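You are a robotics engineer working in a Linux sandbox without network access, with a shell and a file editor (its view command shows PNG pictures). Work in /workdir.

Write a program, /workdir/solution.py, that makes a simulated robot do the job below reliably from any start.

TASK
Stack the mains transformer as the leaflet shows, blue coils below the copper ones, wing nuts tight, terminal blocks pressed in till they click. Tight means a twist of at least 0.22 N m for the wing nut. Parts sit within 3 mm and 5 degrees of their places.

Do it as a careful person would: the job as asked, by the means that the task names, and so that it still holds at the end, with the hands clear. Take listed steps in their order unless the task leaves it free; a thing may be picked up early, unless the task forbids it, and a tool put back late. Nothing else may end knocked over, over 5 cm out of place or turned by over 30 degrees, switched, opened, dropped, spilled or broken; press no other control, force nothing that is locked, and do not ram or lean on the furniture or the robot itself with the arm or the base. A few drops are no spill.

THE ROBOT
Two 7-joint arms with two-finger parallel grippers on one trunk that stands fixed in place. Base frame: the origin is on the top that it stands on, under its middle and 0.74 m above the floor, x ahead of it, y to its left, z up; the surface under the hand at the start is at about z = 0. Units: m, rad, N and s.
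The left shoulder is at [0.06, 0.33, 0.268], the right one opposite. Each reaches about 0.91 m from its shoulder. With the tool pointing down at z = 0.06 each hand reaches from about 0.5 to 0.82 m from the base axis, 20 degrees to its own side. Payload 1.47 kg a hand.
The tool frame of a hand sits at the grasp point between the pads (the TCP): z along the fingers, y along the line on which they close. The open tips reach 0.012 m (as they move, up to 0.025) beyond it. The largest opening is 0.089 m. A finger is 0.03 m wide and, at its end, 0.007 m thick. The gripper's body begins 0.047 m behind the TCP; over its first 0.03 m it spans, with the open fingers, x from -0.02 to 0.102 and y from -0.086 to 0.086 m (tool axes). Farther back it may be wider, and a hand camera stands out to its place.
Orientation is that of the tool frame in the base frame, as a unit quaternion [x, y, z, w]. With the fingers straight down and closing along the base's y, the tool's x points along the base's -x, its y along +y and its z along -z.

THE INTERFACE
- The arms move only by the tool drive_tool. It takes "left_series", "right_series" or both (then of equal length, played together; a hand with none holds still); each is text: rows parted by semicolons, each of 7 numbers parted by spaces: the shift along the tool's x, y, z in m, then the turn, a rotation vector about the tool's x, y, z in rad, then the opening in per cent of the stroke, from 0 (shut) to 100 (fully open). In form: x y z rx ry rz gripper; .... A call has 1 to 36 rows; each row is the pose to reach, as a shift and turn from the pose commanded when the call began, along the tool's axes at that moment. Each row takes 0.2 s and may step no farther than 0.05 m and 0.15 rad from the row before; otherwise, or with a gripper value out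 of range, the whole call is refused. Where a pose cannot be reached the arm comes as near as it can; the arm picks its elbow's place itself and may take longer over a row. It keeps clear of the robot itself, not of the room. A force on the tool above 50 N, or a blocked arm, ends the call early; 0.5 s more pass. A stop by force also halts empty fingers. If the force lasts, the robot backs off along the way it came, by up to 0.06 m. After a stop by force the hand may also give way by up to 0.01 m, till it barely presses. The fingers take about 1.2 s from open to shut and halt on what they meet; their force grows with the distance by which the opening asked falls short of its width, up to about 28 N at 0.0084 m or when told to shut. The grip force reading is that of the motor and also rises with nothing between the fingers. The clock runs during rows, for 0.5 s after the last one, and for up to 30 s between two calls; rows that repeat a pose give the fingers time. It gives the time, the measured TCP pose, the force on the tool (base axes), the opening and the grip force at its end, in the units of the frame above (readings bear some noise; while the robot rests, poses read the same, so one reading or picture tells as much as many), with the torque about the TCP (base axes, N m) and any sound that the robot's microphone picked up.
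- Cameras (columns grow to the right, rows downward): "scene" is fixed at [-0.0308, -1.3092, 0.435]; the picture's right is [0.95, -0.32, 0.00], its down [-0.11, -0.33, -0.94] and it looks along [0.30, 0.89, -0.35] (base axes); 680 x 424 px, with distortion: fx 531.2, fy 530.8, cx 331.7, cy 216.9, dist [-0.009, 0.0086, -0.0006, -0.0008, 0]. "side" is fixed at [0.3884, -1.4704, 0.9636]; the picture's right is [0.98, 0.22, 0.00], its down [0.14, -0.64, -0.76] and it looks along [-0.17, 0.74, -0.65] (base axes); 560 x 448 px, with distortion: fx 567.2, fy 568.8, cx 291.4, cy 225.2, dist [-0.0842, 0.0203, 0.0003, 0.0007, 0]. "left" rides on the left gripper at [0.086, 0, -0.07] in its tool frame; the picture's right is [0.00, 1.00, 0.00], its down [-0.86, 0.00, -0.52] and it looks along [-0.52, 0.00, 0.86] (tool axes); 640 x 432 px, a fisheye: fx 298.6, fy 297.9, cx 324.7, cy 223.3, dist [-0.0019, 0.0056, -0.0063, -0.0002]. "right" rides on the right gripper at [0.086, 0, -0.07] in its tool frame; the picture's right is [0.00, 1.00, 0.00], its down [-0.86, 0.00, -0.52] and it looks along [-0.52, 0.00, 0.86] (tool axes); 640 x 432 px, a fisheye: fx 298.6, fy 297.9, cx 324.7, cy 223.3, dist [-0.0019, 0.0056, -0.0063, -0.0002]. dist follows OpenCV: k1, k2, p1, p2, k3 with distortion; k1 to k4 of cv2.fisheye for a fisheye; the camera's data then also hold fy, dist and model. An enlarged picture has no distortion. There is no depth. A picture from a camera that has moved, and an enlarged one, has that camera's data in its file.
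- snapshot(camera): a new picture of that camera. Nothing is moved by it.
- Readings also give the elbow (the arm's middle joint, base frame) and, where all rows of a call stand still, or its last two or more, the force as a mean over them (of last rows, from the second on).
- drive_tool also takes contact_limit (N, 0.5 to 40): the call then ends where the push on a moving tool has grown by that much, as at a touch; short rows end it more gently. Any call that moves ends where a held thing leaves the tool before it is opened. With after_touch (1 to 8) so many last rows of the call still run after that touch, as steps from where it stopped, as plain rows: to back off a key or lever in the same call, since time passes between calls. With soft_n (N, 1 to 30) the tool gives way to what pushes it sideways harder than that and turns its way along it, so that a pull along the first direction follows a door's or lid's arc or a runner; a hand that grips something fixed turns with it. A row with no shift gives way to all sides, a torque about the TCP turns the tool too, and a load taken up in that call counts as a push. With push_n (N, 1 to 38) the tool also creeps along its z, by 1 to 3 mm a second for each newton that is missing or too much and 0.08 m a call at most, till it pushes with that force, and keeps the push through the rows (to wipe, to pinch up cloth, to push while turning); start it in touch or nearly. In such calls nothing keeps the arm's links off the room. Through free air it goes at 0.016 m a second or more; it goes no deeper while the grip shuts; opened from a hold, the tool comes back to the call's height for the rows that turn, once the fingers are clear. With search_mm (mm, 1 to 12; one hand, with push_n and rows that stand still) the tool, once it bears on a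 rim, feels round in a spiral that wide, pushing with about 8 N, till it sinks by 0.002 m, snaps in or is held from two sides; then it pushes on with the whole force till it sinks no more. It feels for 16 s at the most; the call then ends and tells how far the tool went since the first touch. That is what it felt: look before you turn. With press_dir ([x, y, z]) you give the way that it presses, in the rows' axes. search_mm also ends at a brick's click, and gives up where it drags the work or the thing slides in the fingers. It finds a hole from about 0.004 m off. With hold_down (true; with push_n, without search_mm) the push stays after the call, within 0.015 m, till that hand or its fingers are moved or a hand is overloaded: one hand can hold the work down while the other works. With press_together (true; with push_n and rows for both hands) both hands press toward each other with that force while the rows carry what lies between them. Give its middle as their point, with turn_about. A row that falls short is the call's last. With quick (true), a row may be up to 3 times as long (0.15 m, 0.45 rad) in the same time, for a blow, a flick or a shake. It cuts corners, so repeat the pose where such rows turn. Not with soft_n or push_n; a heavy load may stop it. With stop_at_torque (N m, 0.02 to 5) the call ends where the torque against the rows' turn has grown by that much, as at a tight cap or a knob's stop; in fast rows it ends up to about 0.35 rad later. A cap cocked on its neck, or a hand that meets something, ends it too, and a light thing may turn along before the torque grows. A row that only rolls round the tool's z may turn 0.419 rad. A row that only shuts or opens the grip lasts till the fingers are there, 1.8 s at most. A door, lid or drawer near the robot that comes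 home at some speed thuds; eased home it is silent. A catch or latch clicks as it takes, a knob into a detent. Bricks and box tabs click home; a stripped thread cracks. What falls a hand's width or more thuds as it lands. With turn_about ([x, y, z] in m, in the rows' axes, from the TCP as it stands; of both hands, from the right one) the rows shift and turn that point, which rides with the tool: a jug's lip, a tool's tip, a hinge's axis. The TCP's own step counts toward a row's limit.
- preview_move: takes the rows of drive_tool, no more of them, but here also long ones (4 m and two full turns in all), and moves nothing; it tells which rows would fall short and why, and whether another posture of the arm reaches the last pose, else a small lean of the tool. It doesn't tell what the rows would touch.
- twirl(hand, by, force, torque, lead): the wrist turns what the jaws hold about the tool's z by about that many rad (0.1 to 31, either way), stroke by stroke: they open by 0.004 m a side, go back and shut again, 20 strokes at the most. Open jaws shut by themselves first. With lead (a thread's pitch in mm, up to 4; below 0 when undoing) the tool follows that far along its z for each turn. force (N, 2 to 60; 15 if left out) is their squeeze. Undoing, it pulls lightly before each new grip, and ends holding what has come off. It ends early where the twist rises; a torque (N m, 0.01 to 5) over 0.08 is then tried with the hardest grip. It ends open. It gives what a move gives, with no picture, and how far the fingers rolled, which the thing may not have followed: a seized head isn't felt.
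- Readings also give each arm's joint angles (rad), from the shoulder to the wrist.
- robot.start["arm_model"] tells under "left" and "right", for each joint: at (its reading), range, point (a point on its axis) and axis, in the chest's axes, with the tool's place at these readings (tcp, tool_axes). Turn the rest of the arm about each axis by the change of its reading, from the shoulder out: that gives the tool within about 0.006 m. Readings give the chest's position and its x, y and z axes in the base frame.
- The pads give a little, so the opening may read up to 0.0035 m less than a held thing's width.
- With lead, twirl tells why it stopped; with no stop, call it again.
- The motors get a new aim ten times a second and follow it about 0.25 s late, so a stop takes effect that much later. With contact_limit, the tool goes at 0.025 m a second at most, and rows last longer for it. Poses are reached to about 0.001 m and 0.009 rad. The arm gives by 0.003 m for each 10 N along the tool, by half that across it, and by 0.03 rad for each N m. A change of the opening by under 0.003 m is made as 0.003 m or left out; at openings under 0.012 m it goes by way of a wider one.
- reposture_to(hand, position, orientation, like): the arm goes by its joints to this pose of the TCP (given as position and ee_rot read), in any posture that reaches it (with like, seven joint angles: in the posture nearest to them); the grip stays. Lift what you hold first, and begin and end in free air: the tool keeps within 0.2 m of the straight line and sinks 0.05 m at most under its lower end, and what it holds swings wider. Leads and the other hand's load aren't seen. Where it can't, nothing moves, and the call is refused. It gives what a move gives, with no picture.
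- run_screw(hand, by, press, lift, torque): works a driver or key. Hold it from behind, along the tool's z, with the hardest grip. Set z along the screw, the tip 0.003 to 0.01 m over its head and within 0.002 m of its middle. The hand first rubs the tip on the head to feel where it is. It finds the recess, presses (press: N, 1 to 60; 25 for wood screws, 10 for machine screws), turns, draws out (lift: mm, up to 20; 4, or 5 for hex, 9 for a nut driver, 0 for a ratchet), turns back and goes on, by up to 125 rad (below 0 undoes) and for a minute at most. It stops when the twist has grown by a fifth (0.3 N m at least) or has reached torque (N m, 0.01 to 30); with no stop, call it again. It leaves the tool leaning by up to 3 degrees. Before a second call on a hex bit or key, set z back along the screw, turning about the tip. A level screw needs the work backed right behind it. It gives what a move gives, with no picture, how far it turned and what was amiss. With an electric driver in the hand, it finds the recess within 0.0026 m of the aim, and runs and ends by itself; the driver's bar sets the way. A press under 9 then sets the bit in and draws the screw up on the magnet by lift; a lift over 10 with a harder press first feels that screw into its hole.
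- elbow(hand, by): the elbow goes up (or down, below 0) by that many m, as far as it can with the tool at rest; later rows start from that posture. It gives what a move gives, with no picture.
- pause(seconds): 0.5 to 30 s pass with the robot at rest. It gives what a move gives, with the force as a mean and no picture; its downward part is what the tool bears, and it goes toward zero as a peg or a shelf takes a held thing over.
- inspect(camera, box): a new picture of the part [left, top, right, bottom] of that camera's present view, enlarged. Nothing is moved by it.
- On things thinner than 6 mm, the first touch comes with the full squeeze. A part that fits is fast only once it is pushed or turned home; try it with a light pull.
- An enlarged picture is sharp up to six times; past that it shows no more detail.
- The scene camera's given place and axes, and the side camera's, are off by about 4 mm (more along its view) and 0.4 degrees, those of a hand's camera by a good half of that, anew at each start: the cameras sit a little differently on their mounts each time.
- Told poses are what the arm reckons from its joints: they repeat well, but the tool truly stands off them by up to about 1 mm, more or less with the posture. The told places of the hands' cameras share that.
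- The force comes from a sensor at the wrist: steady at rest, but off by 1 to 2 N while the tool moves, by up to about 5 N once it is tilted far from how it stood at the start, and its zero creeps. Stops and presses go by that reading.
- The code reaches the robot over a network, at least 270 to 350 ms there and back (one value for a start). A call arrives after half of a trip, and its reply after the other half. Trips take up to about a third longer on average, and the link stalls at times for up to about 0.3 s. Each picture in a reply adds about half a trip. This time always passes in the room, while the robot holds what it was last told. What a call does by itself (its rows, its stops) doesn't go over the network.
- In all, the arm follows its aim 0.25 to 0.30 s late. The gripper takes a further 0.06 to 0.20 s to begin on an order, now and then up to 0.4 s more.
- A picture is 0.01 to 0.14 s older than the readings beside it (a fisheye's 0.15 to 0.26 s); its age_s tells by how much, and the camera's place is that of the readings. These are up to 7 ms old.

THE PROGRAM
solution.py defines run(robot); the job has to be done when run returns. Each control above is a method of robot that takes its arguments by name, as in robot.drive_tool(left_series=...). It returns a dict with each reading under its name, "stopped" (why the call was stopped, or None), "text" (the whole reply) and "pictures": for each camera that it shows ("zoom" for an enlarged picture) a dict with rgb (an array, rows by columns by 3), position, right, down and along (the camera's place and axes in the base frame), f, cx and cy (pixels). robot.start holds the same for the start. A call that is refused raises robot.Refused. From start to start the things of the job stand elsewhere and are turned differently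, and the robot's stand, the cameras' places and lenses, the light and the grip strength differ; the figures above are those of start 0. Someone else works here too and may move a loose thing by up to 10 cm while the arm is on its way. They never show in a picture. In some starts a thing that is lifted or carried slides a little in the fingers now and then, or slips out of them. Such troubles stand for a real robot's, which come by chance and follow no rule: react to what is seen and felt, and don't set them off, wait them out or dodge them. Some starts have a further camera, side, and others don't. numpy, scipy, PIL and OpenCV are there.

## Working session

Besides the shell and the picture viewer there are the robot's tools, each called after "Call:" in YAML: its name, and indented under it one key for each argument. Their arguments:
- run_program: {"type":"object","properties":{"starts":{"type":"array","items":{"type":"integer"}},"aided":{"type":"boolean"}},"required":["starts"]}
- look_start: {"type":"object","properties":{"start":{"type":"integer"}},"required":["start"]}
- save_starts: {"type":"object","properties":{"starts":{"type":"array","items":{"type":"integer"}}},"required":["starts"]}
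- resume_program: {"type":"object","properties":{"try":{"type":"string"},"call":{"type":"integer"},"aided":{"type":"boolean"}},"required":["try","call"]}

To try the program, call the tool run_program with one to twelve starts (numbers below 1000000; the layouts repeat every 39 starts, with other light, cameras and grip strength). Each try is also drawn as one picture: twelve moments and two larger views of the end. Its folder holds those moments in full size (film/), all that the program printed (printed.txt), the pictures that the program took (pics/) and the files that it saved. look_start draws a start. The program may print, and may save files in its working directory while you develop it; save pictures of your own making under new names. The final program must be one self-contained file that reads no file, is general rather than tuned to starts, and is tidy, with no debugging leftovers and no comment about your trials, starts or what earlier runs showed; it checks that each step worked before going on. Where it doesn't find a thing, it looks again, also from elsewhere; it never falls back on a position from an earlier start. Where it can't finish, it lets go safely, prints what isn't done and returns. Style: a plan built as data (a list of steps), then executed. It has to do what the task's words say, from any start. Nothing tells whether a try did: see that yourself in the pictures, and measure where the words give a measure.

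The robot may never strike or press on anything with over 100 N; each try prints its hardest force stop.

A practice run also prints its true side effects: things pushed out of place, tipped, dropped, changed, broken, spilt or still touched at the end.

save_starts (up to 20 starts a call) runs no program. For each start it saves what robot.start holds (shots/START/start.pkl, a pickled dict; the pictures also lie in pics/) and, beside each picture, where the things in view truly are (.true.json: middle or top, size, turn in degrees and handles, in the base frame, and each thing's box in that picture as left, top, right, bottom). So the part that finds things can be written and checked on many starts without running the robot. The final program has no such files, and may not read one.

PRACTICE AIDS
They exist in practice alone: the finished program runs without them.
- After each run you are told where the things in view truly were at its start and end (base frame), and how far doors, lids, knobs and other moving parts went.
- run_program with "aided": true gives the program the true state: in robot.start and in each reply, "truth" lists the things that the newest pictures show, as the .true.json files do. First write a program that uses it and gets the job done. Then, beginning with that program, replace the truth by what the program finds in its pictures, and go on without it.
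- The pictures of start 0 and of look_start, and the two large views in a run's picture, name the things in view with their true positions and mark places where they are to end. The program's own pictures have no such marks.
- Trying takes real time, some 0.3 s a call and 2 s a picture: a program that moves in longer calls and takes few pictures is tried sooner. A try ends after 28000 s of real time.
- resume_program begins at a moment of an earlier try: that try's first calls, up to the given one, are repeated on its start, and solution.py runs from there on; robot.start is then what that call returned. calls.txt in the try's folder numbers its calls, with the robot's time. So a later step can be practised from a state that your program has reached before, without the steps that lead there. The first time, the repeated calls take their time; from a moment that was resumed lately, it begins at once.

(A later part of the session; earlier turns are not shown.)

```bash
cd /workdir && cat src/a_geometry.py src/b_shapes.py
```

```text
"""Stacks the mains transformer as its leaflet shows.

The hand cameras survey the bench and every thing is found by fitting a wire model to the
pictures. PLAN lists the leaflet's steps. Each part is looked at again just before it is taken,
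measured in the fingers above its seat, lowered under force control and checked in its place.
A part that lies on its side, or that no hand can take straight to its seat, is first set down
on a free spot. Lengths are in metres; part drawings are written in millimetres.
"""
import contextlib
import functools
import itertools
import math
from dataclasses import dataclass, field, replace

import cv2
import numpy as np
from scipy.spatial.transform import Rotation

MM = 0.001
X, Y, Z = 0, 1, 2
QUARTER = math.pi / 2


class Trouble(Exception):
    """A step did not work out."""


class Replan(Trouble):
    """The part is not where the plan had it; nothing has gone wrong yet."""


class Lost(Trouble):
    """The part has left the fingers, or is not where it was."""


class OutOfReach(Trouble):
    """An arm did not get to a pose."""


class GiveUp(Trouble):
    """There is nothing left to try."""


# ---------------------------------------------------------------- poses (4 x 4 matrices)

def shift(x=0.0, y=0.0, z=0.0):
    pose = np.eye(4)
    pose[:3, 3] = x, y, z
    return pose


def turn(axis, angle):
    pose = np.eye(4)
    i, j = (axis + 1) % 3, (axis + 2) % 3
    pose[i, i] = pose[j, j] = math.cos(angle)
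    pose[j, i] = math.sin(angle)
    pose[i, j] = -pose[j, i]
    return pose


def make_pose(rotation, position):
    pose = shift(*position)
    pose[:3, :3] = rotation
    return pose


def inverse(pose):
    return make_pose(pose[:3, :3].T, -pose[:3, :3].T @ pose[:3, 3])


def to_world(pose, points):
    return points @ pose[:3, :3].T + pose[:3, 3]


def to_local(pose, points):
    return (points - pose[:3, 3]) @ pose[:3, :3]


def from_twist(twist):
    return make_pose(Rotation.from_rotvec(twist[3:]).as_matrix(), twist[:3])


def to_twist(pose):
    return np.concatenate([pose[:3, 3], Rotation.from_matrix(pose[:3, :3]).as_rotvec()])


def raised(pose, height):
    return shift(z=height) @ pose


def angle_between(a, b):
    return math.acos(np.clip((np.sum(a[:3, :3] * b[:3, :3]) - 1) / 2, -1, 1))


def gap_between(a, b):
    return float(np.hypot(*(a[:2, 3] - b[:2, 3])))


def unit(vectors):
    return vectors / np.maximum(np.linalg.norm(vectors, axis=-1, keepdims=True), 1e-12)


def wrapped(angle):
    return (angle + math.pi) % (2 * math.pi) - math.pi


def tool_pose(position, heading, lean=0.0):
    """Fingers down with the camera toward heading; a lean above 0 raises the camera's side."""
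    return shift(*position) @ turn(Z, heading) @ turn(X, math.pi) @ turn(Y, lean)


# ---------------------------------------------------------------- drawings of the things

def line(start, end, pitch):
    """Edge samples (point, direction) that keep off the corners."""
    start, end = np.array(start, float), np.array(end, float)
    length = np.linalg.norm(end - start)
    inset = min(0.2, 3.5 / length)
    steps = np.linspace(inset, 1 - inset, max(2, round(length / pitch)))[:, None]
    return np.hstack([(start + steps * (end - start)) * MM, 0 * steps + (end - start) / length])


def chain(corners, pitch):
    return np.vstack([line(a, b, pitch) for a, b in zip(corners, corners[1:])])


def oblong(x, y, z, length, width, pitch):
    signs = ((1, 1), (-1, 1), (-1, -1), (1, -1), (1, 1))
    return chain([(x + i * length / 2, y + j * width / 2, z) for i, j in signs], pitch)


def uprights(x, low, high, length, width, pitch):
    corners = [(x + i * length / 2, j * width / 2) for i in (1, -1) for j in (1, -1)]
    return np.vstack([line((*corner, low), (*corner, high), pitch) for corner in corners])


def cuboid(length, width, height, pitch):
    return np.vstack([oblong(0, 0, height / 2, length, width, pitch),
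                      oblong(0, 0, -height / 2, length, width, pitch),
                      uprights(0, -height / 2, height / 2, length, width, pitch)])


def circle(x, y, z, radius, count, axis=Z):
    angles = np.linspace(0, 2 * math.pi, count, endpoint=False)
    spokes = np.roll(np.stack([0 * angles, np.cos(angles), np.sin(angles)], 1), axis, 1)
    return np.hstack([((x, y, z) + radius * spokes) * MM, np.cross(np.eye(3)[axis], spokes)])


def box(x, y, z, length, width, height):
    """A solid: middle, half sizes, and whether it is a cylinder about z."""
    return (*(MM * np.array([x, y, z, length / 2, width / 2, height / 2])), 0)


def drum(x, y, z, diameter, height):
    return (*box(x, y, z, diameter, diameter, height)[:6], 1)


def square_ring(height):
    return ([box(s * 18.82, 0, 0, 12.35, 50, height) for s in (1, -1)]
            + [box(0, s * 18.82, 0, 50, 12.35, height) for s in (1, -1)])


def symmetries(count, flips=False, axis=Z):
    turns = [turn(axis, 2 * math.pi * k / count) for k in range(count)]
    return turns + ([t @ turn((axis + 1) % 3, math.pi) for t in turns] if flips else [])


@dataclass
class Rest:
    """A way in which a thing lies on a level top, and the face that it then shows from above."""
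    pose: np.ndarray
    level: float
    period: float
    face: list
    stands: bool


def rest(height, level, period, face, tip=np.eye(4), stands=True):
    return Rest(raised(tip, height * MM), level * MM, period, np.array(face, float) * MM, stands)


@dataclass
class Shape:
    solids: list
    edges: list = field(default_factory=list)
    colour: str = "grey"
    rests: list = field(default_factory=list)
    rods: list = field(default_factory=list)        # cylinders about z: x, y, low, high, radius
    alike: list = field(default_factory=list)       # turns after which it is the same
    spins: bool = False                             # whether it fits its seat at any heading
    grips: list = field(default_factory=list)       # closing axis, width, points for the pads to cover
    dip: float = 0.0                                # how far the tips may reach below its underside
    holder: str = ""                                # what it lies on when it is laid out
    crisp: float = 0.85                             # how much of its outline shows in a good picture

    def __post_init__(self):
        self.solids = np.array(self.solids)
        self.edges = np.vstack([np.zeros((0, 6)), *self.edges])
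        self.radius = float(np.max(np.linalg.norm(abs(self.solids[:, :3]) + self.solids[:, 3:6], axis=1)))

    def outline(self, eye):
        """The edge samples, with the sides of the cylinders as seen from eye."""
        samples = [self.edges]
        for x, y, low, high, radius in self.rods:
            away = np.array([x, y]) - eye[:2] / MM
            sine = min(radius / max(np.linalg.norm(away), 1e-6), 0.9)
            ahead = unit(away)
            across = np.array([-ahead[1], ahead[0]]) * math.sqrt(1 - sine * sine)
            for side in (across, -across):
                foot = (x, y) + radius * (side - sine * ahead)
                samples.append(line((*foot, low), (*foot, high), max(1.2, (high - low) / 14)))
        return np.vstack(samples)


def grip(axis, width, spread, height=0.0):
    """A pair of faces to pinch; the pads should cover the box of half sizes spread at that height."""
    patch = np.array(list(itertools.product(np.linspace(-1, 1, 5), repeat=3))) * spread + (0, 0, height)
    return np.array(axis, float), width * MM, np.unique(patch, axis=0) * MM


def round_grips(width, length, height):
    axis, width, patch = grip((1, 0, 0), width, (0, width / 8, length / 2), height)
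    return [(to_world(same, axis), width, to_world(same, patch)) for same in symmetries(24)[:12]]


def square_grips(height):
    return [grip((1, 0, 0), 50, (0, 12, height / 2)), grip((0, 1, 0), 50, (12, 0, height / 2))]


def wing_tips(roll):
    """A pinch on a nut's wing tips, with the closing axis at an angle to the wings."""
    tips = np.array(list(itertools.product((19, -19), (-1.5, 0, 1.5), (3.5, 5, 6.5)))) * MM
    return turn(Z, roll)[:3, X], 38.8 * MM * math.cos(roll) + 2.6 * MM * abs(math.sin(roll)), tips


def spots(*pairs):
    """The given points of a face with their mirror images."""
    return [(i * x, j * y) for x, y in pairs for i in (1, -1) for j in (1, -1)]


PLATE_TOP, LEG_TOP, COLLAR_TOP, STUD_TOP, BAR_TOP = 34.0, 103.0, 33.0, 150.0, 135.0
LEG, STUD, SOCKET = 38.0, 81.0, 21.0
BOARD_TOP = 10 * MM
ON_SIDE = turn(X, QUARTER)
RING_FACE = spots((19, 19), (19, 6), (6, 19))
WING = [(8.0, -7.65), (16.9, -2.85), (18.95, 5.0), (16.0, 10.3), (11.2, 8.55), (7.7, 2.2)]
WING_DOWN = math.radians(18.3)      # a nut on its side rolls this far, onto a wing
LEAFLET_SLOPE = turn(Y, -math.radians(62))


def coil(colour):
    edges = [oblong(0, 0, z, side, side, 3) for z in (14, -14) for side in (50, 25.3)]
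    edges += [oblong(0, 0, z, 50, 50, 6) for z in (12, -12)]
    return Shape(square_ring(28), edges, colour, [rest(14, 28, QUARTER, RING_FACE)],
                 alike=symmetries(4, True), grips=square_grips(20))


SHAPES = {
    "core": Shape(
        [box(0, 0, 3.5, 194, 84, 7), box(0, 0, 20, 124, 30, 26), box(0, 0, 33, 132, 54, 2)]
        + [solid for s in (1, -1) for solid in (box(s * LEG, 0, 68.5, 24, 24, 69), drum(s * STUD, 0, 20, 18, 26),
                                               drum(s * STUD, 0, 91.5, 8, 117))],
        [oblong(0, 0, 6.7, 194, 84, 7), oblong(0, 0, PLATE_TOP, 131.6, 53.6, 4)]
        + [edge for s in (1, -1) for edge in (oblong(s * LEG, 0, LEG_TOP, 23.4, 23.4, 2.5),
                                              uprights(s * LEG, 36, 101, 23.7, 23.7, 8),
                                              oblong(s * LEG, 0, PLATE_TOP, 24, 24, 5),
                                              circle(s * STUD, 0, 32.6, 8.7, 14),
                                              circle(s * STUD, 0, STUD_TOP, 3, 16))],
        "brown", [rest(0, PLATE_TOP, math.pi, spots((5, 5), (5, 20), (16, 12), (30, 21), (58, 21)))],
        rods=[(s * STUD, 0, low, high, 3.9) for s in (1, -1) for low, high in ((40, 128), (130, 149))],
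        alike=symmetries(2)),
    "leaflet": Shape([box(152, 0, -50, 304, 420, 100)], [oblong(152, 0, 0, 304, 420, 8)],
                     rests=[rest(1, 0, 2 * math.pi, [], LEAFLET_SLOPE)]),
    "board": Shape(
        [box(0, 0, 5, 180, 190, 10)] + [box(s * 60, -65, 14, 17, 41, 8) for s in (1, -1)],
        [oblong(0, 0, 10, 180, 190, 7)] + [oblong(0, s * 35, 10, 20, 6, 2) for s in (1, -1)],
        "wood", [rest(0, 10, math.pi, spots((20, 10), (70, 10), (20, 80), (80, 85)))], alike=symmetries(1)),
    "pedestal": Shape([box(0, 0, 4, 70, 70, 8), box(0, 0, 8.5, 38, 38, 17)]),
    "blocks": Shape([box(s * 55, 0, 6, 12, 48, 12) for s in (1, -1)]),
    "robot": Shape([drum(60, s * 330, 150, 130, 300) for s in (1, -1)]
                   + [box(0, 0, 50, 170, 90, 100), drum(0, 0, 400, 60, 800)]),
    "parked arm": Shape([drum(0, 0, 400, 230, 520)]),
    "room": Shape([box(300, 0, -50, 3000, 3000, 100), box(1300, 0, 500, 1000, 3000, 1000)]
                  + [box(x, s * 1080, z / 2, length, 1000, z) for s in (1, -1)
                     for x, length, z in ((300, 1000, 70), (720, 400, 280))]),
    "spacer": Shape(
        square_ring(6), [oblong(0, 0, z, side, side, 3) for z in (3, -3) for side in (50, 25.3)],
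        "red", [rest(3, 6, QUARTER, RING_FACE)], alike=symmetries(4, True), grips=square_grips(6),
        dip=1.5 * MM, holder="pedestal"),
    "blue coil": coil("blue"),
    "copper coil": coil("pale"),
    "yoke": Shape(
        [box(0, 0, 0, 100, 24, 24)], [cuboid(99.7, 23.7, 23.7, 3)],
        "grey", [rest(12, 24, math.pi, spots((10, 6), (25, 6), (42, 6)))], alike=symmetries(4, True, X),
        grips=[grip((0, 1, 0), 24, (12, 0, 7)), grip((0, 0, 1), 24, (12, 7, 0))]),
    "bar": Shape(
        [box(0, 0, 0, 194, 30, 8)],
        [oblong(0, 0, z, 194, 30, 4) for z in (4, -4)]
        + [circle(s * x, 0, z, radius, count) for s in (1, -1) for z in (4, -4)
           for x, radius, count in ((STUD, 4.5, 20), (SOCKET - 7, 2.05, 10), (SOCKET + 7, 2.05, 10))],
        "grey", [rest(4, 8, math.pi, spots((5, 8), (45, 8), (70, 8)))], alike=symmetries(2, True),
        grips=[grip((0, 1, 0), 30, (12, 0, 4))], dip=2 * MM, holder="blocks"),
    "sleeve": Shape(
        [drum(0, 0, 0, 15, 94)], [circle(0, 0, z, radius, 20) for z in (47, -47) for radius in (7.45, 4.8)],
        "grey", [rest(47, 94, 0, spots((4.3, 4.3)))], rods=[(0, 0, -47, 47, 7.5)],
        alike=symmetries(24, True), grips=round_grips(15, 14, 39) + round_grips(15, 14, -39), crisp=0.75),
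    "washer": Shape(
        [drum(0, 0, 0, 24, 3)], [circle(0, 0, z, radius, count) for z in (1.5, -1.5)
                                 for radius, count in ((11.6, 32), (4.6, 20))],
        "grey", [rest(1.5, 3, 0, spots((6, 6)))], alike=symmetries(24, True),
        grips=round_grips(24, 3, 0), dip=3 * MM),
    "nut": Shape(
        [drum(0, 0, -4.85, 16, 11.3)] + [solid for s in (1, -1) for solid in (
            box(s * 12.3, 0, -0.3, 8.6, 3.2, 5), box(s * 14.3, 0, 4.5, 7.6, 3.2, 8))],
        [chain([(s * x, y, z) for x, z in WING], 1.4) for s in (1, -1) for y in (1.5, -1.5)]
        + [circle(0, 0, z, radius, round(2.8 * radius))
           for z, radius in ((-10.5, 7.7), (-10.5, 5.3), (-9.85, 8.05), (0.8, 7.4), (0.8, 4.3))],
        "grey", [rest(8, 9.6, 2 * math.pi, [(s * 14, -y) for s in (1, -1) for y in (0, 5)], ON_SIDE @ turn(Z, roll))
                 for roll in (0, WING_DOWN, -WING_DOWN)]
        + [rest(10.5, 11.3, math.pi, spots((4, 4)))],
        rods=[(0, 0, -9.85, 0.3, 8.05)], alike=symmetries(2), spins=True, dip=5 * MM, crisp=0.7,
        grips=[wing_tips(roll) for roll in (0, WING_DOWN, -WING_DOWN)]),
    "terminal": Shape(
        [box(0, 0, 0, 28, 18, 16)] + [drum(s * 7, 0, -11.5, 3.8, 7) for s in (1, -1)],
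        [cuboid(27.7, 17.8, 16.1, 1.8)] + [circle(s * 7, 0, 9.2, 3.05, 12) for s in (1, -1)]
        + [circle(s * 7, 9.15, -0.5, 2.15, 12, Y) for s in (1, -1)],
        "green", [rest(9, 18, 2 * math.pi, spots((2, 5), (11, 5)), ON_SIDE),
                  rest(8, 16, 2 * math.pi, spots((2, 6), (12, 6)), stands=False)],
        rods=[(s * 7, 0, -14, -8, 1.9) for s in (1, -1)], alike=symmetries(1),
        grips=[grip((1, 0, 0), 28, (0, 7, 5), 1.5), grip((0, 1, 0), 18, (12, 0, 4), 1.5)], dip=2.5 * MM, crisp=0.75),
}


@dataclass(eq=False)
class Thing:
    kind: str
    pose: np.ndarray
    score: float = 0.0      # how well the pictures bore it out
    sunk: float = 0.0       # how far it has to be lifted to come free

    @property
    def shape(self):
        return SHAPES[self.kind]


def distance_to(solids, points):
    """Signed distance of points to the nearest of the solids, all in the solids' frame."""
    offset = abs(points[..., None, :] - solids[:, :3])
    over = offset - solids[:, 3:6]
    is_round = solids[:, 6] > 0
    over[..., 0] = np.where(is_round, np.hypot(offset[..., 0], offset[..., 1]) - solids[:, 3], over[..., 0])
    over[..., 1] = np.where(is_round, -1.0, over[..., 1])
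    return (np.linalg.norm(np.maximum(over, 0), axis=-1) + np.minimum(over.max(-1), 0)).min(-1)


def hidden_by(solids, eye, points, skin):
    """Whether the sight line from eye to each point passes a solid thinned by skin."""
    origin = eye - solids[:, :3]
    ray = (points - eye)[:, None, :] + 1e-12
    half = np.maximum(solids[:, 3:6] - skin, 1e-5)
    one, other = (-half - origin) / ray, (half - origin) / ray
    enter, leave = np.minimum(one, other).max(-1), np.maximum(one, other).min(-1)
    a = (ray[..., :2] ** 2).sum(-1)
    b = (ray[..., :2] * origin[:, :2]).sum(-1)
    root = b * b - a * ((origin[:, :2] ** 2).sum(-1) - half[:, 0] ** 2)
    chord = np.sqrt(np.maximum(root, 0))
    is_round = solids[:, 6] > 0
    enter = np.where(is_round, np.maximum(enter, (-b - chord) / a), enter)
    leave = np.where(is_round, np.minimum(leave, (-b + chord) / a), leave)
    return (np.maximum(enter, 0) < np.minimum(leave, 1)).any(1)


def tip_reach(opening):
    """How far the finger tips stand beyond the TCP; the linkage swings them out as they close."""
    return math.sqrt(0.055 ** 2 - (opening / 2 - 0.0089) ** 2) - 0.0297


def hand_solids(opening):
    """Fingers and body in the tool frame, as far as they hide things from the hand's camera."""
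    y, z = opening / 2 / MM, tip_reach(opening) / MM + 4
    solids = [box(0, 0, -95, 42, 108, 110)]
    for s in (1, -1):
        solids += [box(0, s * (y + 3.5), z - 23.5, 32, 7, 47), box(0, s * (y + 7), z - 36, 22, 14, 38),
                   box(0, s * (y + 14), z - 70, 30, 44, 56)]
    return np.array(solids)
```

```bash
cd /workdir && cat src/c_vision.py src/d_arm.py
```

```text
# ---------------------------------------------------------------- pictures and model fitting

EDGE_FLOOR = 3.0                    # grey levels a pixel at which an edge counts by half
ON_TOP = np.array([5 * MM, 5 * MM, 0.05 * MM, 0.001, 0.001, 0.2])
LOOSE = np.array([5 * MM, 5 * MM, 3 * MM, 0.2, 0.2, 0.2])
MOUNT_PLAY = np.array([2.5 * MM] * 3 + [0.004] * 3)


def sample(image, pixels):
    flat = pixels.reshape(-1, 2).astype(np.float32)
    padded = np.pad(flat, ((0, -len(flat) % 1024), (0, 0))).reshape(-1, 1024, 2)
    values = cv2.remap(image, padded, None, cv2.INTER_LINEAR)
    return values.reshape(-1, image.shape[2])[:len(flat)].reshape(*pixels.shape[:-1], -1)


def edge_field(image, blur):
    """Edge strength (0 to 1) times the cosine and sine of twice the edge's direction."""
    smooth = cv2.GaussianBlur(image, (0, 0), blur)
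    gx, gy = (cv2.Sobel(smooth, cv2.CV_32F, *order) * (max(blur, 1.0) / 8) for order in ((1, 0), (0, 1)))
    xx, yy, xy = (gx * gx).mean(2), (gy * gy).mean(2), (gx * gy).mean(2)
    return np.dstack([yy - xx, -2 * xy]) / (xx + yy + EDGE_FLOOR ** 2)[..., None]


def doubled(directions):
    x, y = directions[..., 0], directions[..., 1]
    return np.stack([x * x - y * y, 2 * x * y], -1)


def colour_match(image, colour):
    """How well white-balanced pixels fit a named colour, from 0 to 1."""
    red, green, blue = np.moveaxis(np.log(image + 4), -1, 0)
    warm, leafy = red - blue, green - (red + blue) / 2
    margin = {
        "red": lambda: np.minimum(red - green - 0.45, -leafy - 0.15),
        "blue": lambda: np.minimum(-warm - 0.6, blue - green - 0.35),
        "green": lambda: leafy - 0.3,
        "wood": lambda: np.minimum(warm - 0.25, leafy + 0.05),
        "brown": lambda: np.minimum(warm - 0.25, leafy + 0.12),
        "pale": lambda: np.minimum(0.35 - np.hypot(warm - 0.08, 2 * leafy), green - 4.75),
        "grey": lambda: 0.35 - np.hypot(warm, 2 * leafy),
    }[colour]()
    return np.clip(0.5 + margin / 0.2, 0, 1)


class Picture:
    """A picture of a hand's camera. The hand holds the correction of the camera's mount."""

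    def __init__(self, data, hand):
        self.data, self.hand = data, hand
        self.tool, self.opening = hand.pose, hand.opening
        self.image = data["rgb"].astype(np.float32)
        axes = Rotation.from_matrix(np.stack([data["right"], data["down"], data["along"]], 1)).as_matrix()
        self.told_mount = inverse(self.tool) @ make_pose(axes, data["position"])
        self.cache = {}

    @property
    def camera(self):
        return self.tool @ self.hand.mount_error @ self.told_mount

    def project(self, points):
        data = self.data
        local = to_local(self.camera, points)
        if data.get("model") == "fisheye":
            off_axis = np.maximum(np.hypot(local[..., 0], local[..., 1]), 1e-9)
            angle = np.minimum(np.arctan2(off_axis, local[..., 2]), 1.3)
            scale = angle * np.polyval([*data["dist"][::-1], 1], angle ** 2) / off_axis
        else:
            scale = 1 / np.maximum(local[..., 2], 1e-3)
        return local[..., :2] * scale[..., None] * (data["f"], data.get("fy", data["f"])) + (data["cx"], data["cy"])

    def inside(self, pixels):
        height, width = self.image.shape[:2]
        within = (pixels > 3).all(-1) & (pixels < (width - 4, height - 4)).all(-1)
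        if self.data.get("model") == "fisheye":
            within &= np.linalg.norm(pixels - (self.data["cx"], self.data["cy"]), axis=-1) < self.data["f"]
        return within

    def footprint(self):
        """The part of the bench (x, y from and to) that the picture shows well."""
        ticks = np.arange(-0.4, 0.41, 0.02)
        points = np.array(list(itertools.product(ticks, ticks, [0.0]))) + self.camera[:3, 3] * (1, 1, 0)
        steep = unit(self.camera[:3, 3] - points)[:, 2] > 0.74
        points = points[self.inside(self.project(points)) & steep, :2]
        return np.concatenate([points.min(0, initial=9), points.max(0, initial=-9)])

    def pixel_size(self, point):
        return np.linalg.norm(point - self.camera[:3, 3]) / self.data["f"]

    def directions(self, points, tangents):
        pixels = self.project(points)
        return pixels, unit(self.project(points + 1e-4 * tangents) - pixels)

    def filtered(self, function, blur):
        blur = 0.7 * 1.5 ** max(0, round(math.log(max(blur, 0.7) / 0.7, 1.5)))
        if (function, blur) not in self.cache:
            self.cache[function, blur] = function(self.image, blur)
        return self.cache[function, blur]

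    def balanced(self, pixels):
        """Colours at the pixels, with the cast of the picture's grey parts taken out."""
        if "cast" not in self.cache:
            colours = self.image[::4, ::4].reshape(-1, 3) + 1
            grey = colours[(colours.max(1) < 1.35 * colours.min(1)) & (colours.min(1) > 40)]
            self.cache["cast"] = np.median(grey / grey.mean(1, keepdims=True), 0) if len(grey) > 500 else 1
        return (sample(self.image, pixels) / self.cache["cast"]).astype(np.float32)

    def unhidden(self, points, others):
        eye = self.camera[:3, 3]
        free = self.inside(self.project(points))
        hiders = [(thing.shape.solids, self.tool @ self.hand.in_hand if thing is self.hand.load else thing.pose)
                  for thing in others]
        for solids, pose in [(hand_solids(self.opening), self.tool), *hiders]:
            free &= ~hidden_by(solids, to_local(pose, eye), to_local(pose, points), -0.8 * MM)
        return free

    def shows(self, thing, others):
        """Whether the thing is in plain view, and not far off."""
        points = to_world(thing.pose, thing.shape.edges[:, :3])
        steep = unit(self.camera[:3, 3] - thing.pose[:3, 3])[2] > 0.74
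        return steep and self.unhidden(points, [other for other in others if other.shape.edges.size]).mean() > 0.7

    def explained(self, things):
        """A mask of the pixels that the hand and the things take up; of a board, only its rim."""
        mask = np.zeros(self.image.shape[:2], np.uint8)
        grid = np.array(list(itertools.product((-1, -0.5, 0, 0.5, 1), repeat=3)))
        solids = [(hand_solids(self.opening), self.tool)]
        for thing in things:
            if thing.kind == "board":
                rim = self.project(to_world(thing.pose, thing.shape.edges[:, :3]))
                for column, row in np.clip(rim, -99, 999).astype(int).tolist():
                    cv2.circle(mask, (column, row), 3, 1, -1)
            elif thing.kind not in ("pedestal", "blocks"):
                solids.append((thing.shape.solids, thing.pose))
        for solid, pose in [(solid, pose) for group, pose in solids for solid in group]:
            points = to_world(pose, solid[:3] + grid * (solid[3:6] + 2 * MM))
            points = points[(points[:, 2] > -5 * MM) & (points[:, 2] < self.camera[2, 3] - 0.02)]
            if len(points):
                cv2.fillConvexPoly(mask, cv2.convexHull(np.clip(self.project(points), -999, 1999).astype(np.int32)), 1)
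        return mask[..., None].astype(np.float32)

    def visible_edges(self, shape, pose, others):
        eye = to_local(pose, self.camera[:3, 3])
        edges = shape.outline(eye)
        edges = edges[~hidden_by(shape.solids, eye, edges[:, :3], 0.45 * MM)]
        return edges[self.unhidden(to_world(pose, edges[:, :3]), others)]


def blurred(image, blur):
    return cv2.GaussianBlur(image, (0, 0), blur)


def nearest_edges(picture, points, tangents, reach):
    """For each model sample: the edge found across it, the way across, and whether there is one."""
    pixels, along = picture.directions(points, tangents)
    across = along[:, ::-1] * (-1, 1)
    span = max(1.5, reach / picture.pixel_size(points.mean(0)))
    step = max(0.5, span / 8)
    offsets = np.arange(-math.ceil(span / step) - 2, math.ceil(span / step) + 3) * step
    grid = (pixels[:, None, None] + offsets[:, None, None] * across[:, None, None]
            + np.arange(-2, 3)[:, None] * max(1.0, step) * along[:, None, None])
    profile = sample(picture.filtered(blurred, step), grid).mean(2)
    slope = np.sqrt(((profile[:, 2:] - profile[:, :-2]) ** 2).mean(2))
    before, peak, after = slope[:, :-2], slope[:, 1:-1], slope[:, 2:]
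    offsets = offsets[2:-2]
    merit = ((peak >= before) & (peak > after)) * peak / (peak + 12) * np.exp(-0.7 * (offsets / span) ** 2)
    best = (np.arange(len(points)), merit.argmax(1))
    fine = 0.5 * (before - after)[best] / np.minimum((before - 2 * peak + after)[best], -1e-6)
    found = (merit[best] > 0) & (peak[best] > 2.0)
    return pixels + across * (offsets[best[1]] + step * np.clip(fine, -1, 1))[:, None], across, found


def edge_equations(picture, shape, pose, others, reach):
    """Distances (m) from the model's edges to the seen ones, their points, and their gradients."""
    edges = picture.visible_edges(shape, pose, others)
    if len(edges) < 6:
        return np.zeros(0), np.zeros((0, 3)), np.zeros((0, 3))
    points = to_world(pose, edges[:, :3])
    seen, across, found = nearest_edges(picture, points, edges[:, 3:] @ pose[:3, :3].T, reach)
    pixels = picture.project(points)
    gradient = np.stack([((picture.project(points + 1e-5 * e) - pixels) * across).sum(1) for e in np.eye(3)], 1) / 1e-5
    scale = np.linalg.norm(gradient, axis=1)
    return (((seen - pixels) * across).sum(1) / scale)[found], points[found], (gradient / scale[:, None])[found]


def twist_rows(frame, points, gradient):
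    local = gradient @ frame[:3, :3]
    return np.hstack([local, np.cross(to_local(frame, points), local)])


def refine(shape, pose, pictures, others, play=ON_TOP, axes=np.eye(3), reach=2 * MM, calibrate=False):
    """Moves the model onto the pictures' edges, within play along axes; may fit the mount too."""
    start = make_pose(axes, pose[:3, 3])
    hand = pictures[0].hand
    play = np.concatenate([play, MOUNT_PLAY if calibrate else np.full(6, 1e-9)])
    twist = np.concatenate([np.zeros(6), to_twist(hand.mount_error) if calibrate else np.zeros(6)])
    body = inverse(start) @ pose
    for stage in np.repeat(np.geomspace(reach, min(reach, 0.45 * MM), 4), 2):
        normal, pull = np.diag(play ** -2.0), -twist * play ** -2.0
        for picture in pictures:
            miss, points, gradient = edge_equations(picture, shape, pose, others, stage)
            rows = np.hstack([twist_rows(make_pose(axes, pose[:3, 3]), points, gradient),
                              -twist_rows(picture.tool, points, gradient)])
            noise = max(stage / 3, 0.4 * picture.pixel_size(pose[:3, 3]))
            weights = 0.25 / (noise ** 2 + miss ** 2)
            normal += rows.T @ (rows * weights[:, None])
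            pull += rows.T @ (miss * weights)
        twist += play * np.linalg.solve(normal * np.outer(play, play), pull * play)
        pose = start @ from_twist(twist[:6]) @ body
        if calibrate:
            hand.mount_error = from_twist(twist[6:])
    return pose


def support(shape, pose, pictures, others):
    """How much of the model's visible outline the pictures bear out; about 1 for a good fit."""
    votes = []
    for picture in pictures:
        edges = picture.visible_edges(shape, pose, others)
        if len(edges):
            pixels, along = picture.directions(to_world(pose, edges[:, :3]), edges[:, 3:] @ pose[:3, :3].T)
            strengths = picture.filtered(edge_field, 0.2 * MM / picture.pixel_size(pose[:3, 3]))
            votes += list((sample(strengths, pixels) * doubled(along)).sum(1))
    return float(np.sum(votes) / max(len(votes), 30)) / shape.crisp


def sweep(shape, pose, pictures, others, spans, step, axes=np.eye(3)):
    """The best pose on a grid that runs over spans (three shifts, three turns) along axes."""
    steps = [step] * 3 + [min(1.2 * step / shape.radius, 0.12)] * 3
    ticks = [np.arange(-round(span / s), round(span / s) + 1) * s for span, s in zip(spans, steps)]
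    shifts = np.array(list(itertools.product(*ticks[:3]))) @ axes.T
    best = (-1.0, pose)
    for angles in itertools.product(*ticks[3:]):
        turned = make_pose(Rotation.from_rotvec(axes @ angles).as_matrix() @ pose[:3, :3], pose[:3, 3])
        total, count = np.zeros(len(shifts)), 0
        for picture in pictures:
            edges = picture.visible_edges(shape, turned, others)
            edges = edges[::1 + len(edges) // 150]
            if len(edges):
                points = to_world(turned, edges[:, :3])
                along = picture.directions(points, edges[:, 3:] @ turned[:3, :3].T)[1]
                strengths = picture.filtered(edge_field, 0.4 * step / picture.pixel_size(pose[:3, 3]))
                total += (sample(strengths, picture.project(points + shifts[:, None])) * doubled(along)).sum((1, 2))
                count += len(edges)
        scores = total / max(count, 30)
        if scores.max() > best[0]:
            best = (scores.max(), shift(*shifts[scores.argmax()]) @ turned)
    return best[1]


def fit_mount(thing, pictures, others):
    """Fits the thing and the camera's mount together, starting from where each view alone puts the thing."""
    shape, hand, rows, sides = thing.shape, pictures[0].hand, [np.eye(6)[2:] * [[9], [0.1], [0.1], [0.1]]], [np.zeros(4)]
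    hand.mount_error = np.eye(4)
    for picture in pictures:
        pose = sweep(shape, thing.pose, [picture], others, (16 * MM, 16 * MM, 0, 0, 0, 0.04), 2 * MM)
        pose = refine(shape, pose, [picture], others, reach=3 * MM)
        if support(shape, pose, [picture], others) > 0.5:
            sight = unit(pose[:3, 3] - picture.camera[:3, 3])
            across = np.eye(3) - np.outer(sight, sight)
            rows.append(across @ np.hstack([np.eye(3), -picture.tool[:3, :3]]))
            sides.append(across @ (pose - thing.pose)[:3, 3])
    shifts = np.linalg.lstsq(np.vstack(rows), np.concatenate(sides), rcond=None)[0]
    hand.mount_error = shift(*shifts[3:])
    return refine(shape, shift(*shifts[:2]) @ thing.pose, pictures, others, reach=4 * MM, calibrate=True)


def face_colour(shape, lying, pose, pictures, others):
    """How well the colour of the thing's upper face fits."""
    points = to_world(pose @ inverse(lying.pose), np.c_[lying.face, np.full(len(lying.face), lying.level)])
    votes = [vote for picture in pictures for vote in
             colour_match(picture.balanced(picture.project(points)), shape.colour)[picture.unhidden(points, others)]]
    return float(np.mean(votes)) if votes else 0.0


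def face_template(shape, lying, heading, cell):
    """The upper face's edges and colour as a correlation kernel."""
    pose = turn(Z, heading) @ lying.pose
    eye = to_local(pose, np.array([0.0, 1e-3, 5.0]))
    edges = shape.outline(eye)
    edges = edges[~hidden_by(shape.solids, eye, edges[:, :3], 0.45 * MM)]
    points, tangents = to_world(pose, edges[:, :3]), edges[:, 3:] @ pose[:3, :3].T
    level = (abs(points[:, 2] - lying.level) < 2.5 * MM) & (abs(tangents[:, 2]) < 0.5)
    half = math.ceil(np.linalg.norm(points[level, :2], axis=1).max() / cell) + 1
< truncated lines 284-315 >
...  pose = shift(*plane[peak][:2], floor) @ turn(Z, headings[peak]) @ lying.pose
        if all(distance_to(t.shape.solids, to_local(t.pose, pose[:3, 3])) > -1 * MM for t in others):
            poses.append(pose)
    return poses


# ---------------------------------------------------------------- arms and hands

STROKE = 0.0887
ROW_SHIFT, ROW_TURN, ROWS_A_CALL = 0.045, 0.135, 36
JOINT_MARGIN, WRIST = 0.08, 0.25     # the wrist lies about that far behind the TCP
FAR = 30 * MM


def polar(poses, base):
    """Radius and bearing from an arm's base, height, bearing less heading, and lean."""
    x, y = poses[..., 0, 3] - base[0], poses[..., 1, 3] - base[1]
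    bearing = np.arctan2(y, x)
    twist = wrapped(bearing - heading_of(poses))
    return np.stack([np.hypot(x, y), bearing, poses[..., 2, 3], twist, lean_of(poses)], -1)


def heading_of(poses):
    return np.arctan2(poses[..., 0, 1], -poses[..., 1, 1])


def lean_of(poses):
    return np.arctan2(poses[..., 2, 0], -poses[..., 2, 2])


def from_polar(place, base):
    radius, bearing, height, twist, lean = place
    position = (base[0] + radius * math.cos(bearing), base[1] + radius * math.sin(bearing), height)
    return tool_pose(position, bearing - twist, lean)


class Arm:
    """The joints of one arm, to judge beforehand which poses it reaches in comfort."""

    def __init__(self, model, chest):
        axes, points = np.array(model["axis"]) @ chest[:3, :3].T, to_world(chest, np.array(model["point"]))
        self.at, self.base, self.hand_side = np.array(model["at"]), points[0], round(axes[0, 2])
        self.low, self.high = (np.array(model["range"]) + (JOINT_MARGIN, -JOINT_MARGIN)).T
        self.tool = chest @ make_pose(np.transpose(model["tool_axes"]), model["tcp"])
        self.axes, self.points = np.c_[axes, np.zeros(7)], np.c_[points, np.ones(7)]
        self.screws = np.zeros((7, 4, 4))
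        self.screws[:, :3, :3] = np.cross(np.eye(3), axes[:, None])
        self.screws[:, :3, 3] = np.cross(points, axes)

    def forward(self, joints):
        """Tool poses, and each joint's axis and a point on it."""
        frames, axes, points = np.tile(np.eye(4), (len(joints), 1, 1)), [], []
        for k, screw in enumerate(self.screws):
            axes.append(frames[:, :3] @ self.axes[k])
            points.append(frames[:, :3] @ self.points[k])
            angle = (joints[:, k] - self.at[k])[:, None, None]
            frames = frames @ (np.eye(4) + np.sin(angle) * screw + (1 - np.cos(angle)) * (screw @ screw))
        return frames @ self.tool, np.stack(axes, 1), np.stack(points, 1)

    def solve(self, poses):
        """Joint angles for the poses, and a cost that grows near the limits (inf: out of reach)."""
        place = polar(poses @ shift(z=-WRIST), self.base)
        joints = np.tile([0.0, 0.2, 0.0, 2.0, 0.0, 1.0, 0.0], (len(poses), 1))
        joints[:, 0], joints[:, 6] = self.hand_side * place[:, 1], self.hand_side * place[:, 3]
        freedom = np.array([1, 1, 0.25, 1, 1, 1, 1])
        for _ in range(24):
            tools, axes, points = self.forward(joints)
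            turns = Rotation.from_matrix(poses[:, :3, :3] @ tools[:, :3, :3].swapaxes(1, 2)).as_rotvec()
            miss = np.c_[poses[:, :3, 3] - tools[:, :3, 3], 0.3 * turns]
            rates = np.dstack([np.cross(axes, tools[:, None, :3, 3] - points), 0.3 * axes]) * freedom[:, None]
            step = (rates @ np.linalg.solve(rates.swapaxes(1, 2) @ rates + 2e-4 * np.eye(6), miss[..., None]))[..., 0]
            step /= np.maximum(1, abs(step).max(1, keepdims=True) / 0.35)
            joints = np.clip(joints + step * freedom, self.low, self.high)
        room = np.minimum(joints - self.low, self.high - joints).min(1)
        stretch = np.linalg.norm(points[:, 5] - self.base, axis=1)
        cost = (0.6 * np.clip(1 - room / 0.3, 0, 1) + np.clip((stretch - 0.6) / 0.04, 0, 2)
                + 0.3 * abs(joints[:, 2]) + 0.2 * joints[:, 4] ** 2 + 0.03 * joints[:, 6] ** 2)
        return joints, np.where((np.linalg.norm(miss, axis=1) < 1.5 * MM) & (stretch < 0.643), cost, np.inf)

    def link_balls(self, joints):
        """Balls (x, y, z, radius) round the wrist and forearm."""
        points = self.forward(joints)[2]
        shares = np.array([0.0, 0.25, 0.5])[:, None]
        middles = points[:, None, 5] * (1 - shares) + points[:, None, 3] * shares
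        return np.dstack([middles, np.full(middles.shape[:2], 0.065)])


def tip_balls(opening):
    """Balls (x, y, z, radius) that fill the finger tips, in the tool frame."""
    y, tip = opening / 2 / MM, tip_reach(opening) / MM
    half = [(x, y + out, tip - 1.2, 1.2) for x in (-14.3, -7, 0, 7, 14.3) for out in (1.2, 5.8)]
    half += [(x, y + 3.5, tip - back, 3.5) for x in (-12, -4, 4, 12) for back in (6, 13)]
    return np.vstack([half, np.multiply(half, (1, -1, 1, 1))]) * MM


def hand_balls(opening):
    """Balls that fill fingers, body and camera."""
    y, tip = opening / 2 / MM, tip_reach(opening) / MM
    half = [(x, y + 3.5, tip - back, 3.5) for x in (-12, 12) for back in (22, 31, 40)]
    half += [(x, y + 7, tip - back, 7) for x in (-4, 4) for back in (21, 32, 43)]
    half += [(x, y + out, tip - back, 13) for x in (-3, 3) for out, back in ((12, 53), (24, 65), (36, 79))]
    half += [(x, y, -53, 6) for x in (-15.5, -5, 5, 15.5) for y in (4, 12, 21, 31)]
    half += [(0, 11, -68, 20), (0, 32, -68, 20), (0, 26, -95, 28), (0, 15, -140, 40),
             (-42, 10, -105, 16), (-42, 10, -122, 16)]
    middle = [(93, 0, -83, 25), (50, 0, -122, 12), (64, 0, -112, 12), (78, 0, -103, 12),
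              (0, 0, -190, 52), (0, 0, -240, 55)]
    return np.vstack([tip_balls(opening), np.vstack([half, np.multiply(half, (1, -1, 1, 1)), middle]) * MM])


def load_balls(shape):
    """Balls that fill a carried part, in its own frame."""
    half = (abs(shape.solids[:, :3]) + shape.solids[:, 3:6]).max(0)
    radius = max(half.min(), 7 * MM)
    ticks = [np.linspace(-1, 1, math.ceil(h / radius)) * max(h - radius, 0) for h in half]
    return np.array([(*middle, 1.3 * radius) for middle in itertools.product(*ticks)])


def moved_balls(poses, balls):
    middles = balls[..., :3] @ poses[..., :3, :3].swapaxes(-1, -2) + poses[..., None, :3, 3]
    return np.concatenate([middles, np.broadcast_to(balls[..., 3:], (*middles.shape[:-1], 1))], -1)


def clearance(balls, things, above=-np.inf, below=np.inf):
    """The least distance, up to FAR, of each set of balls from the solids whose tops lie in a range."""
    gaps = np.full(balls.shape[:-1], FAR)
    for thing in things:
        solids = thing.shape.solids
        tops = to_world(thing.pose, solids[:, :3])[:, 2] + solids[:, 3:6] @ abs(thing.pose[2, :3])
        solids = solids[(tops > above) & (tops <= below)]
        if len(solids):
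            local = to_local(thing.pose, balls[..., :3])
            reach = balls[..., 3:] + FAR
            near = ((local > (solids[:, :3] - solids[:, 3:6]).min(0) - reach)
                    & (local < (solids[:, :3] + solids[:, 3:6]).max(0) + reach)).all(-1)
            gaps[near] = np.minimum(gaps[near], distance_to(solids, local[near]) - balls[near][:, 3])
    return gaps.min(-1)


def between(start, end, shift_step=ROW_SHIFT, turn_step=ROW_TURN):
    """Evenly spaced poses after start up to end."""
    twist = to_twist(inverse(start) @ end)
    count = max(1, math.ceil(np.linalg.norm(twist[:3]) / shift_step - 1e-6),
                math.ceil(np.linalg.norm(twist[3:]) / turn_step - 1e-6))
    return [start @ from_twist(twist * k / count) for k in range(1, count + 1)]


class Hand:
    """One arm with its gripper and camera.

    Rows count from the commanded pose, which the robot does not tell and reaches with some
    scatter. It is kept as aim: the sum of the rows, drawn toward the readings.
    """

    def __init__(self, robot, name):
        self.robot, self.name = robot, name
        start = robot.start
        self.arm = Arm(start["arm_model"][name], make_pose(np.transpose(start["chest axes"]), start["chest position"]))
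        self.mount_error, self.calibrated = np.eye(4), False
        self.load, self.held_width, self.heard = None, 0.0, ""
        self.gripped = self.in_hand = np.eye(4)     # the load in the tool frame: as gripped, as last seen
        self.read(start)
        self.asked = self.opening
        self.lens = Picture(start["pictures"][name], self)

    def read(self, reply, aim=None, trust=0.35):
        self.pose = make_pose(Rotation.from_quat(reply[self.name + "_ee_rot"]).as_matrix(),
                              reply[self.name + "_position"])
        self.aim = self.pose if aim is None else aim @ from_twist(trust * to_twist(inverse(aim) @ self.pose))
        self.opening = reply[self.name + "_opening"]
        self.joints = np.array(reply[self.name + "_joint angles"])
        self.force = np.array(reply[self.name + "_ft_force"])
        self.torque = np.array(reply[self.name + "_wrist_torque"])
        self.heard += str(reply.get("heard", ""))
        if self.load:
            self.load.pose = self.pose @ self.in_hand

    @property
    def clicked(self):
        """Whether a push fit has been heard to go home, and not to come out again."""
        return max(self.heard.rfind("snap"), self.heard.rfind("click")) > self.heard.rfind("pop")

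    def series(self, poses):
        share = float(np.clip(100 * self.asked / STROKE, 0, 100))
        rows = np.array([to_twist(inverse(self.aim) @ pose) for pose in poses])
        for before, row in zip(rows, rows[1:]):
            if np.linalg.norm(row[3:] - before[3:]) > math.pi:
                row[3:] -= 2 * math.pi * unit(row[3:])
        return {self.name + "_series": ";".join(" ".join(f"{v:.5f}" for v in (*row, share)) for row in rows)}

    def drive(self, rows, trust=0.35, **options):
        """Plays the poses as rows, and tells why the robot stopped early, if it did."""
        reply = self.robot.drive_tool(**self.series(rows), **options)
        short = any("out of reach" in key for key in reply)
        self.read(reply, None if short or reply["stopped"] or "push_n" in options else rows[-1], trust)
        if self.load and self.opening < self.held_width - 5 * MM:
            raise Lost(f"the {self.load.kind} slipped from the fingers")
        if short:
            raise OutOfReach(f"the {self.name} arm fell short")
        return reply["stopped"]

    def follow(self, poses):
        """Moves through free air along the poses."""
        rows = [row for a, b in zip([self.aim, *poses], poses) for row in between(a, b)]
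        while rows:
            rows = between(self.aim, rows[0])[:-1] + rows + rows[-1:] * (len(rows) < ROWS_A_CALL)
            stopped = self.drive(rows[:ROWS_A_CALL], 0.35 if len(rows) < 5 else 0.8)
            if stopped:
                raise Trouble(f"the {self.name} hand was stopped: {stopped}")
            rows = rows[ROWS_A_CALL:]

    def lower(self, pose, limit, step):
        """Comes straight down to the pose until the push grows by limit; tells how far above it that was."""
        top = raised(pose, self.aim[2, 3] - pose[2, 3])
        rows = between(self.aim, top, 1 * MM, 0.02) + between(top, pose, max(step, (top - pose)[2, 3] / 24))
        stopped = self.drive(rows[-ROWS_A_CALL:], 0.1, contact_limit=limit)
        short = self.pose[2, 3] - pose[2, 3]
        if stopped and gap_between(self.pose, pose) < 1.5 * MM:
            self.aim = raised(pose, short)
        return short

    def sink(self, pose, limit, step):
        """Lowers again after each touch, for as long as that gains ground."""
        before, short = np.inf, self.lower(pose, limit, step)
        while 1.5 * MM < short < before - 0.6 * MM:
            before, short = short, self.lower(pose, limit, step)
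        return short

    def rise(self, height):
        self.follow([raised(self.aim, height)])

    def roll(self, axis, angle, step, descent=0.0, **options):
        """Turns clockwise about the upright through the point axis, sinking by descent."""
        shares = np.linspace(0, 1, 1 + min(math.ceil(abs(angle) / step), ROWS_A_CALL))[1:]
        return self.drive([shift(*axis[:2], -descent * share) @ turn(Z, -angle * share) @ shift(*-axis[:2]) @ self.aim
                           for share in shares], **options)

    def arc_to(self, end, bulge):
        """Poses that swing the wrist round the arm's base. For a wide turn the tool hangs straight
        on the way, since turning it while it leans can wind the wrist up against its stops."""
        first, last = (np.r_[polar(pose @ shift(z=-WRIST), self.arm.base)[:2], pose[2, 3],
                             polar(pose @ shift(z=-WRIST), self.arm.base)[3:]] for pose in (self.pose, end))
        if abs(first[3]) > 2 and first[3] * self.arm.hand_side * self.joints[6] < 0:
            first[3] -= math.copysign(2 * math.pi, first[3])
        corners = np.array([first[3:], (first[3], 0), (last[3], 0), last[3:]])
        corners = corners if abs(last - first)[3] > 0.7 else corners[[0, -1]]
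        turned = np.cumsum(np.r_[0, abs(np.diff(corners, axis=0)).max(1) + 1e-6])
        change = abs(last - first)
        shares = np.linspace(0, 1, 2 + int(max(change[0] / 0.03, change[1] * max(first[0], last[0]) / 0.03,
                                               turned[-1] / 0.12)))
        places = first + shares[:, None] * (last - first)
        places[:, 0] += bulge * np.sin(math.pi * shares) ** 0.5
        places[:, 3:] = np.transpose([np.interp(shares * turned[-1], turned, column) for column in corners.T])
        poses = np.array([from_polar(place, self.arm.base) for place in places]) @ shift(z=WRIST)
        poses[:, 2, 3] = places[:, 2]
        return poses

    def would_reach(self, poses):
        poses = poses[::-1][::1 + len(poses) // ROWS_A_CALL][::-1]
        return "fall short" not in self.robot.preview_move(**self.series(poses))["text"]

    def set_fingers(self, opening):
        self.asked = min(opening, STROKE)
        self.drive([self.aim] * 2, 0.0)

    def snapshot(self):
        return Picture(self.robot.snapshot(camera=self.name)["pictures"][self.name], self)

    def zoom(self, point, size):
        """An enlarged picture that spans size at the point."""
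        point = to_world(self.lens.tool @ inverse(self.pose), point)
        height, width = self.lens.image.shape[:2]
        half = int(np.clip(size / 2 / self.lens.pixel_size(point), 45, 170))
        column, row = np.clip(self.lens.project(point), half, (width - half, height - half)).astype(int).tolist()
        box_asked = [column - half, row - half, column + half, row + half]
        return Picture(self.robot.inspect(camera=self.name, box=box_asked)["pictures"]["zoom"], self)

    def balls(self):
        """Balls round the hand and what it carries, in the tool frame."""
        own = hand_balls(max(self.opening, self.asked))
        return np.vstack([own, moved_balls(self.in_hand, load_balls(self.load.shape))]) if self.load else own
```

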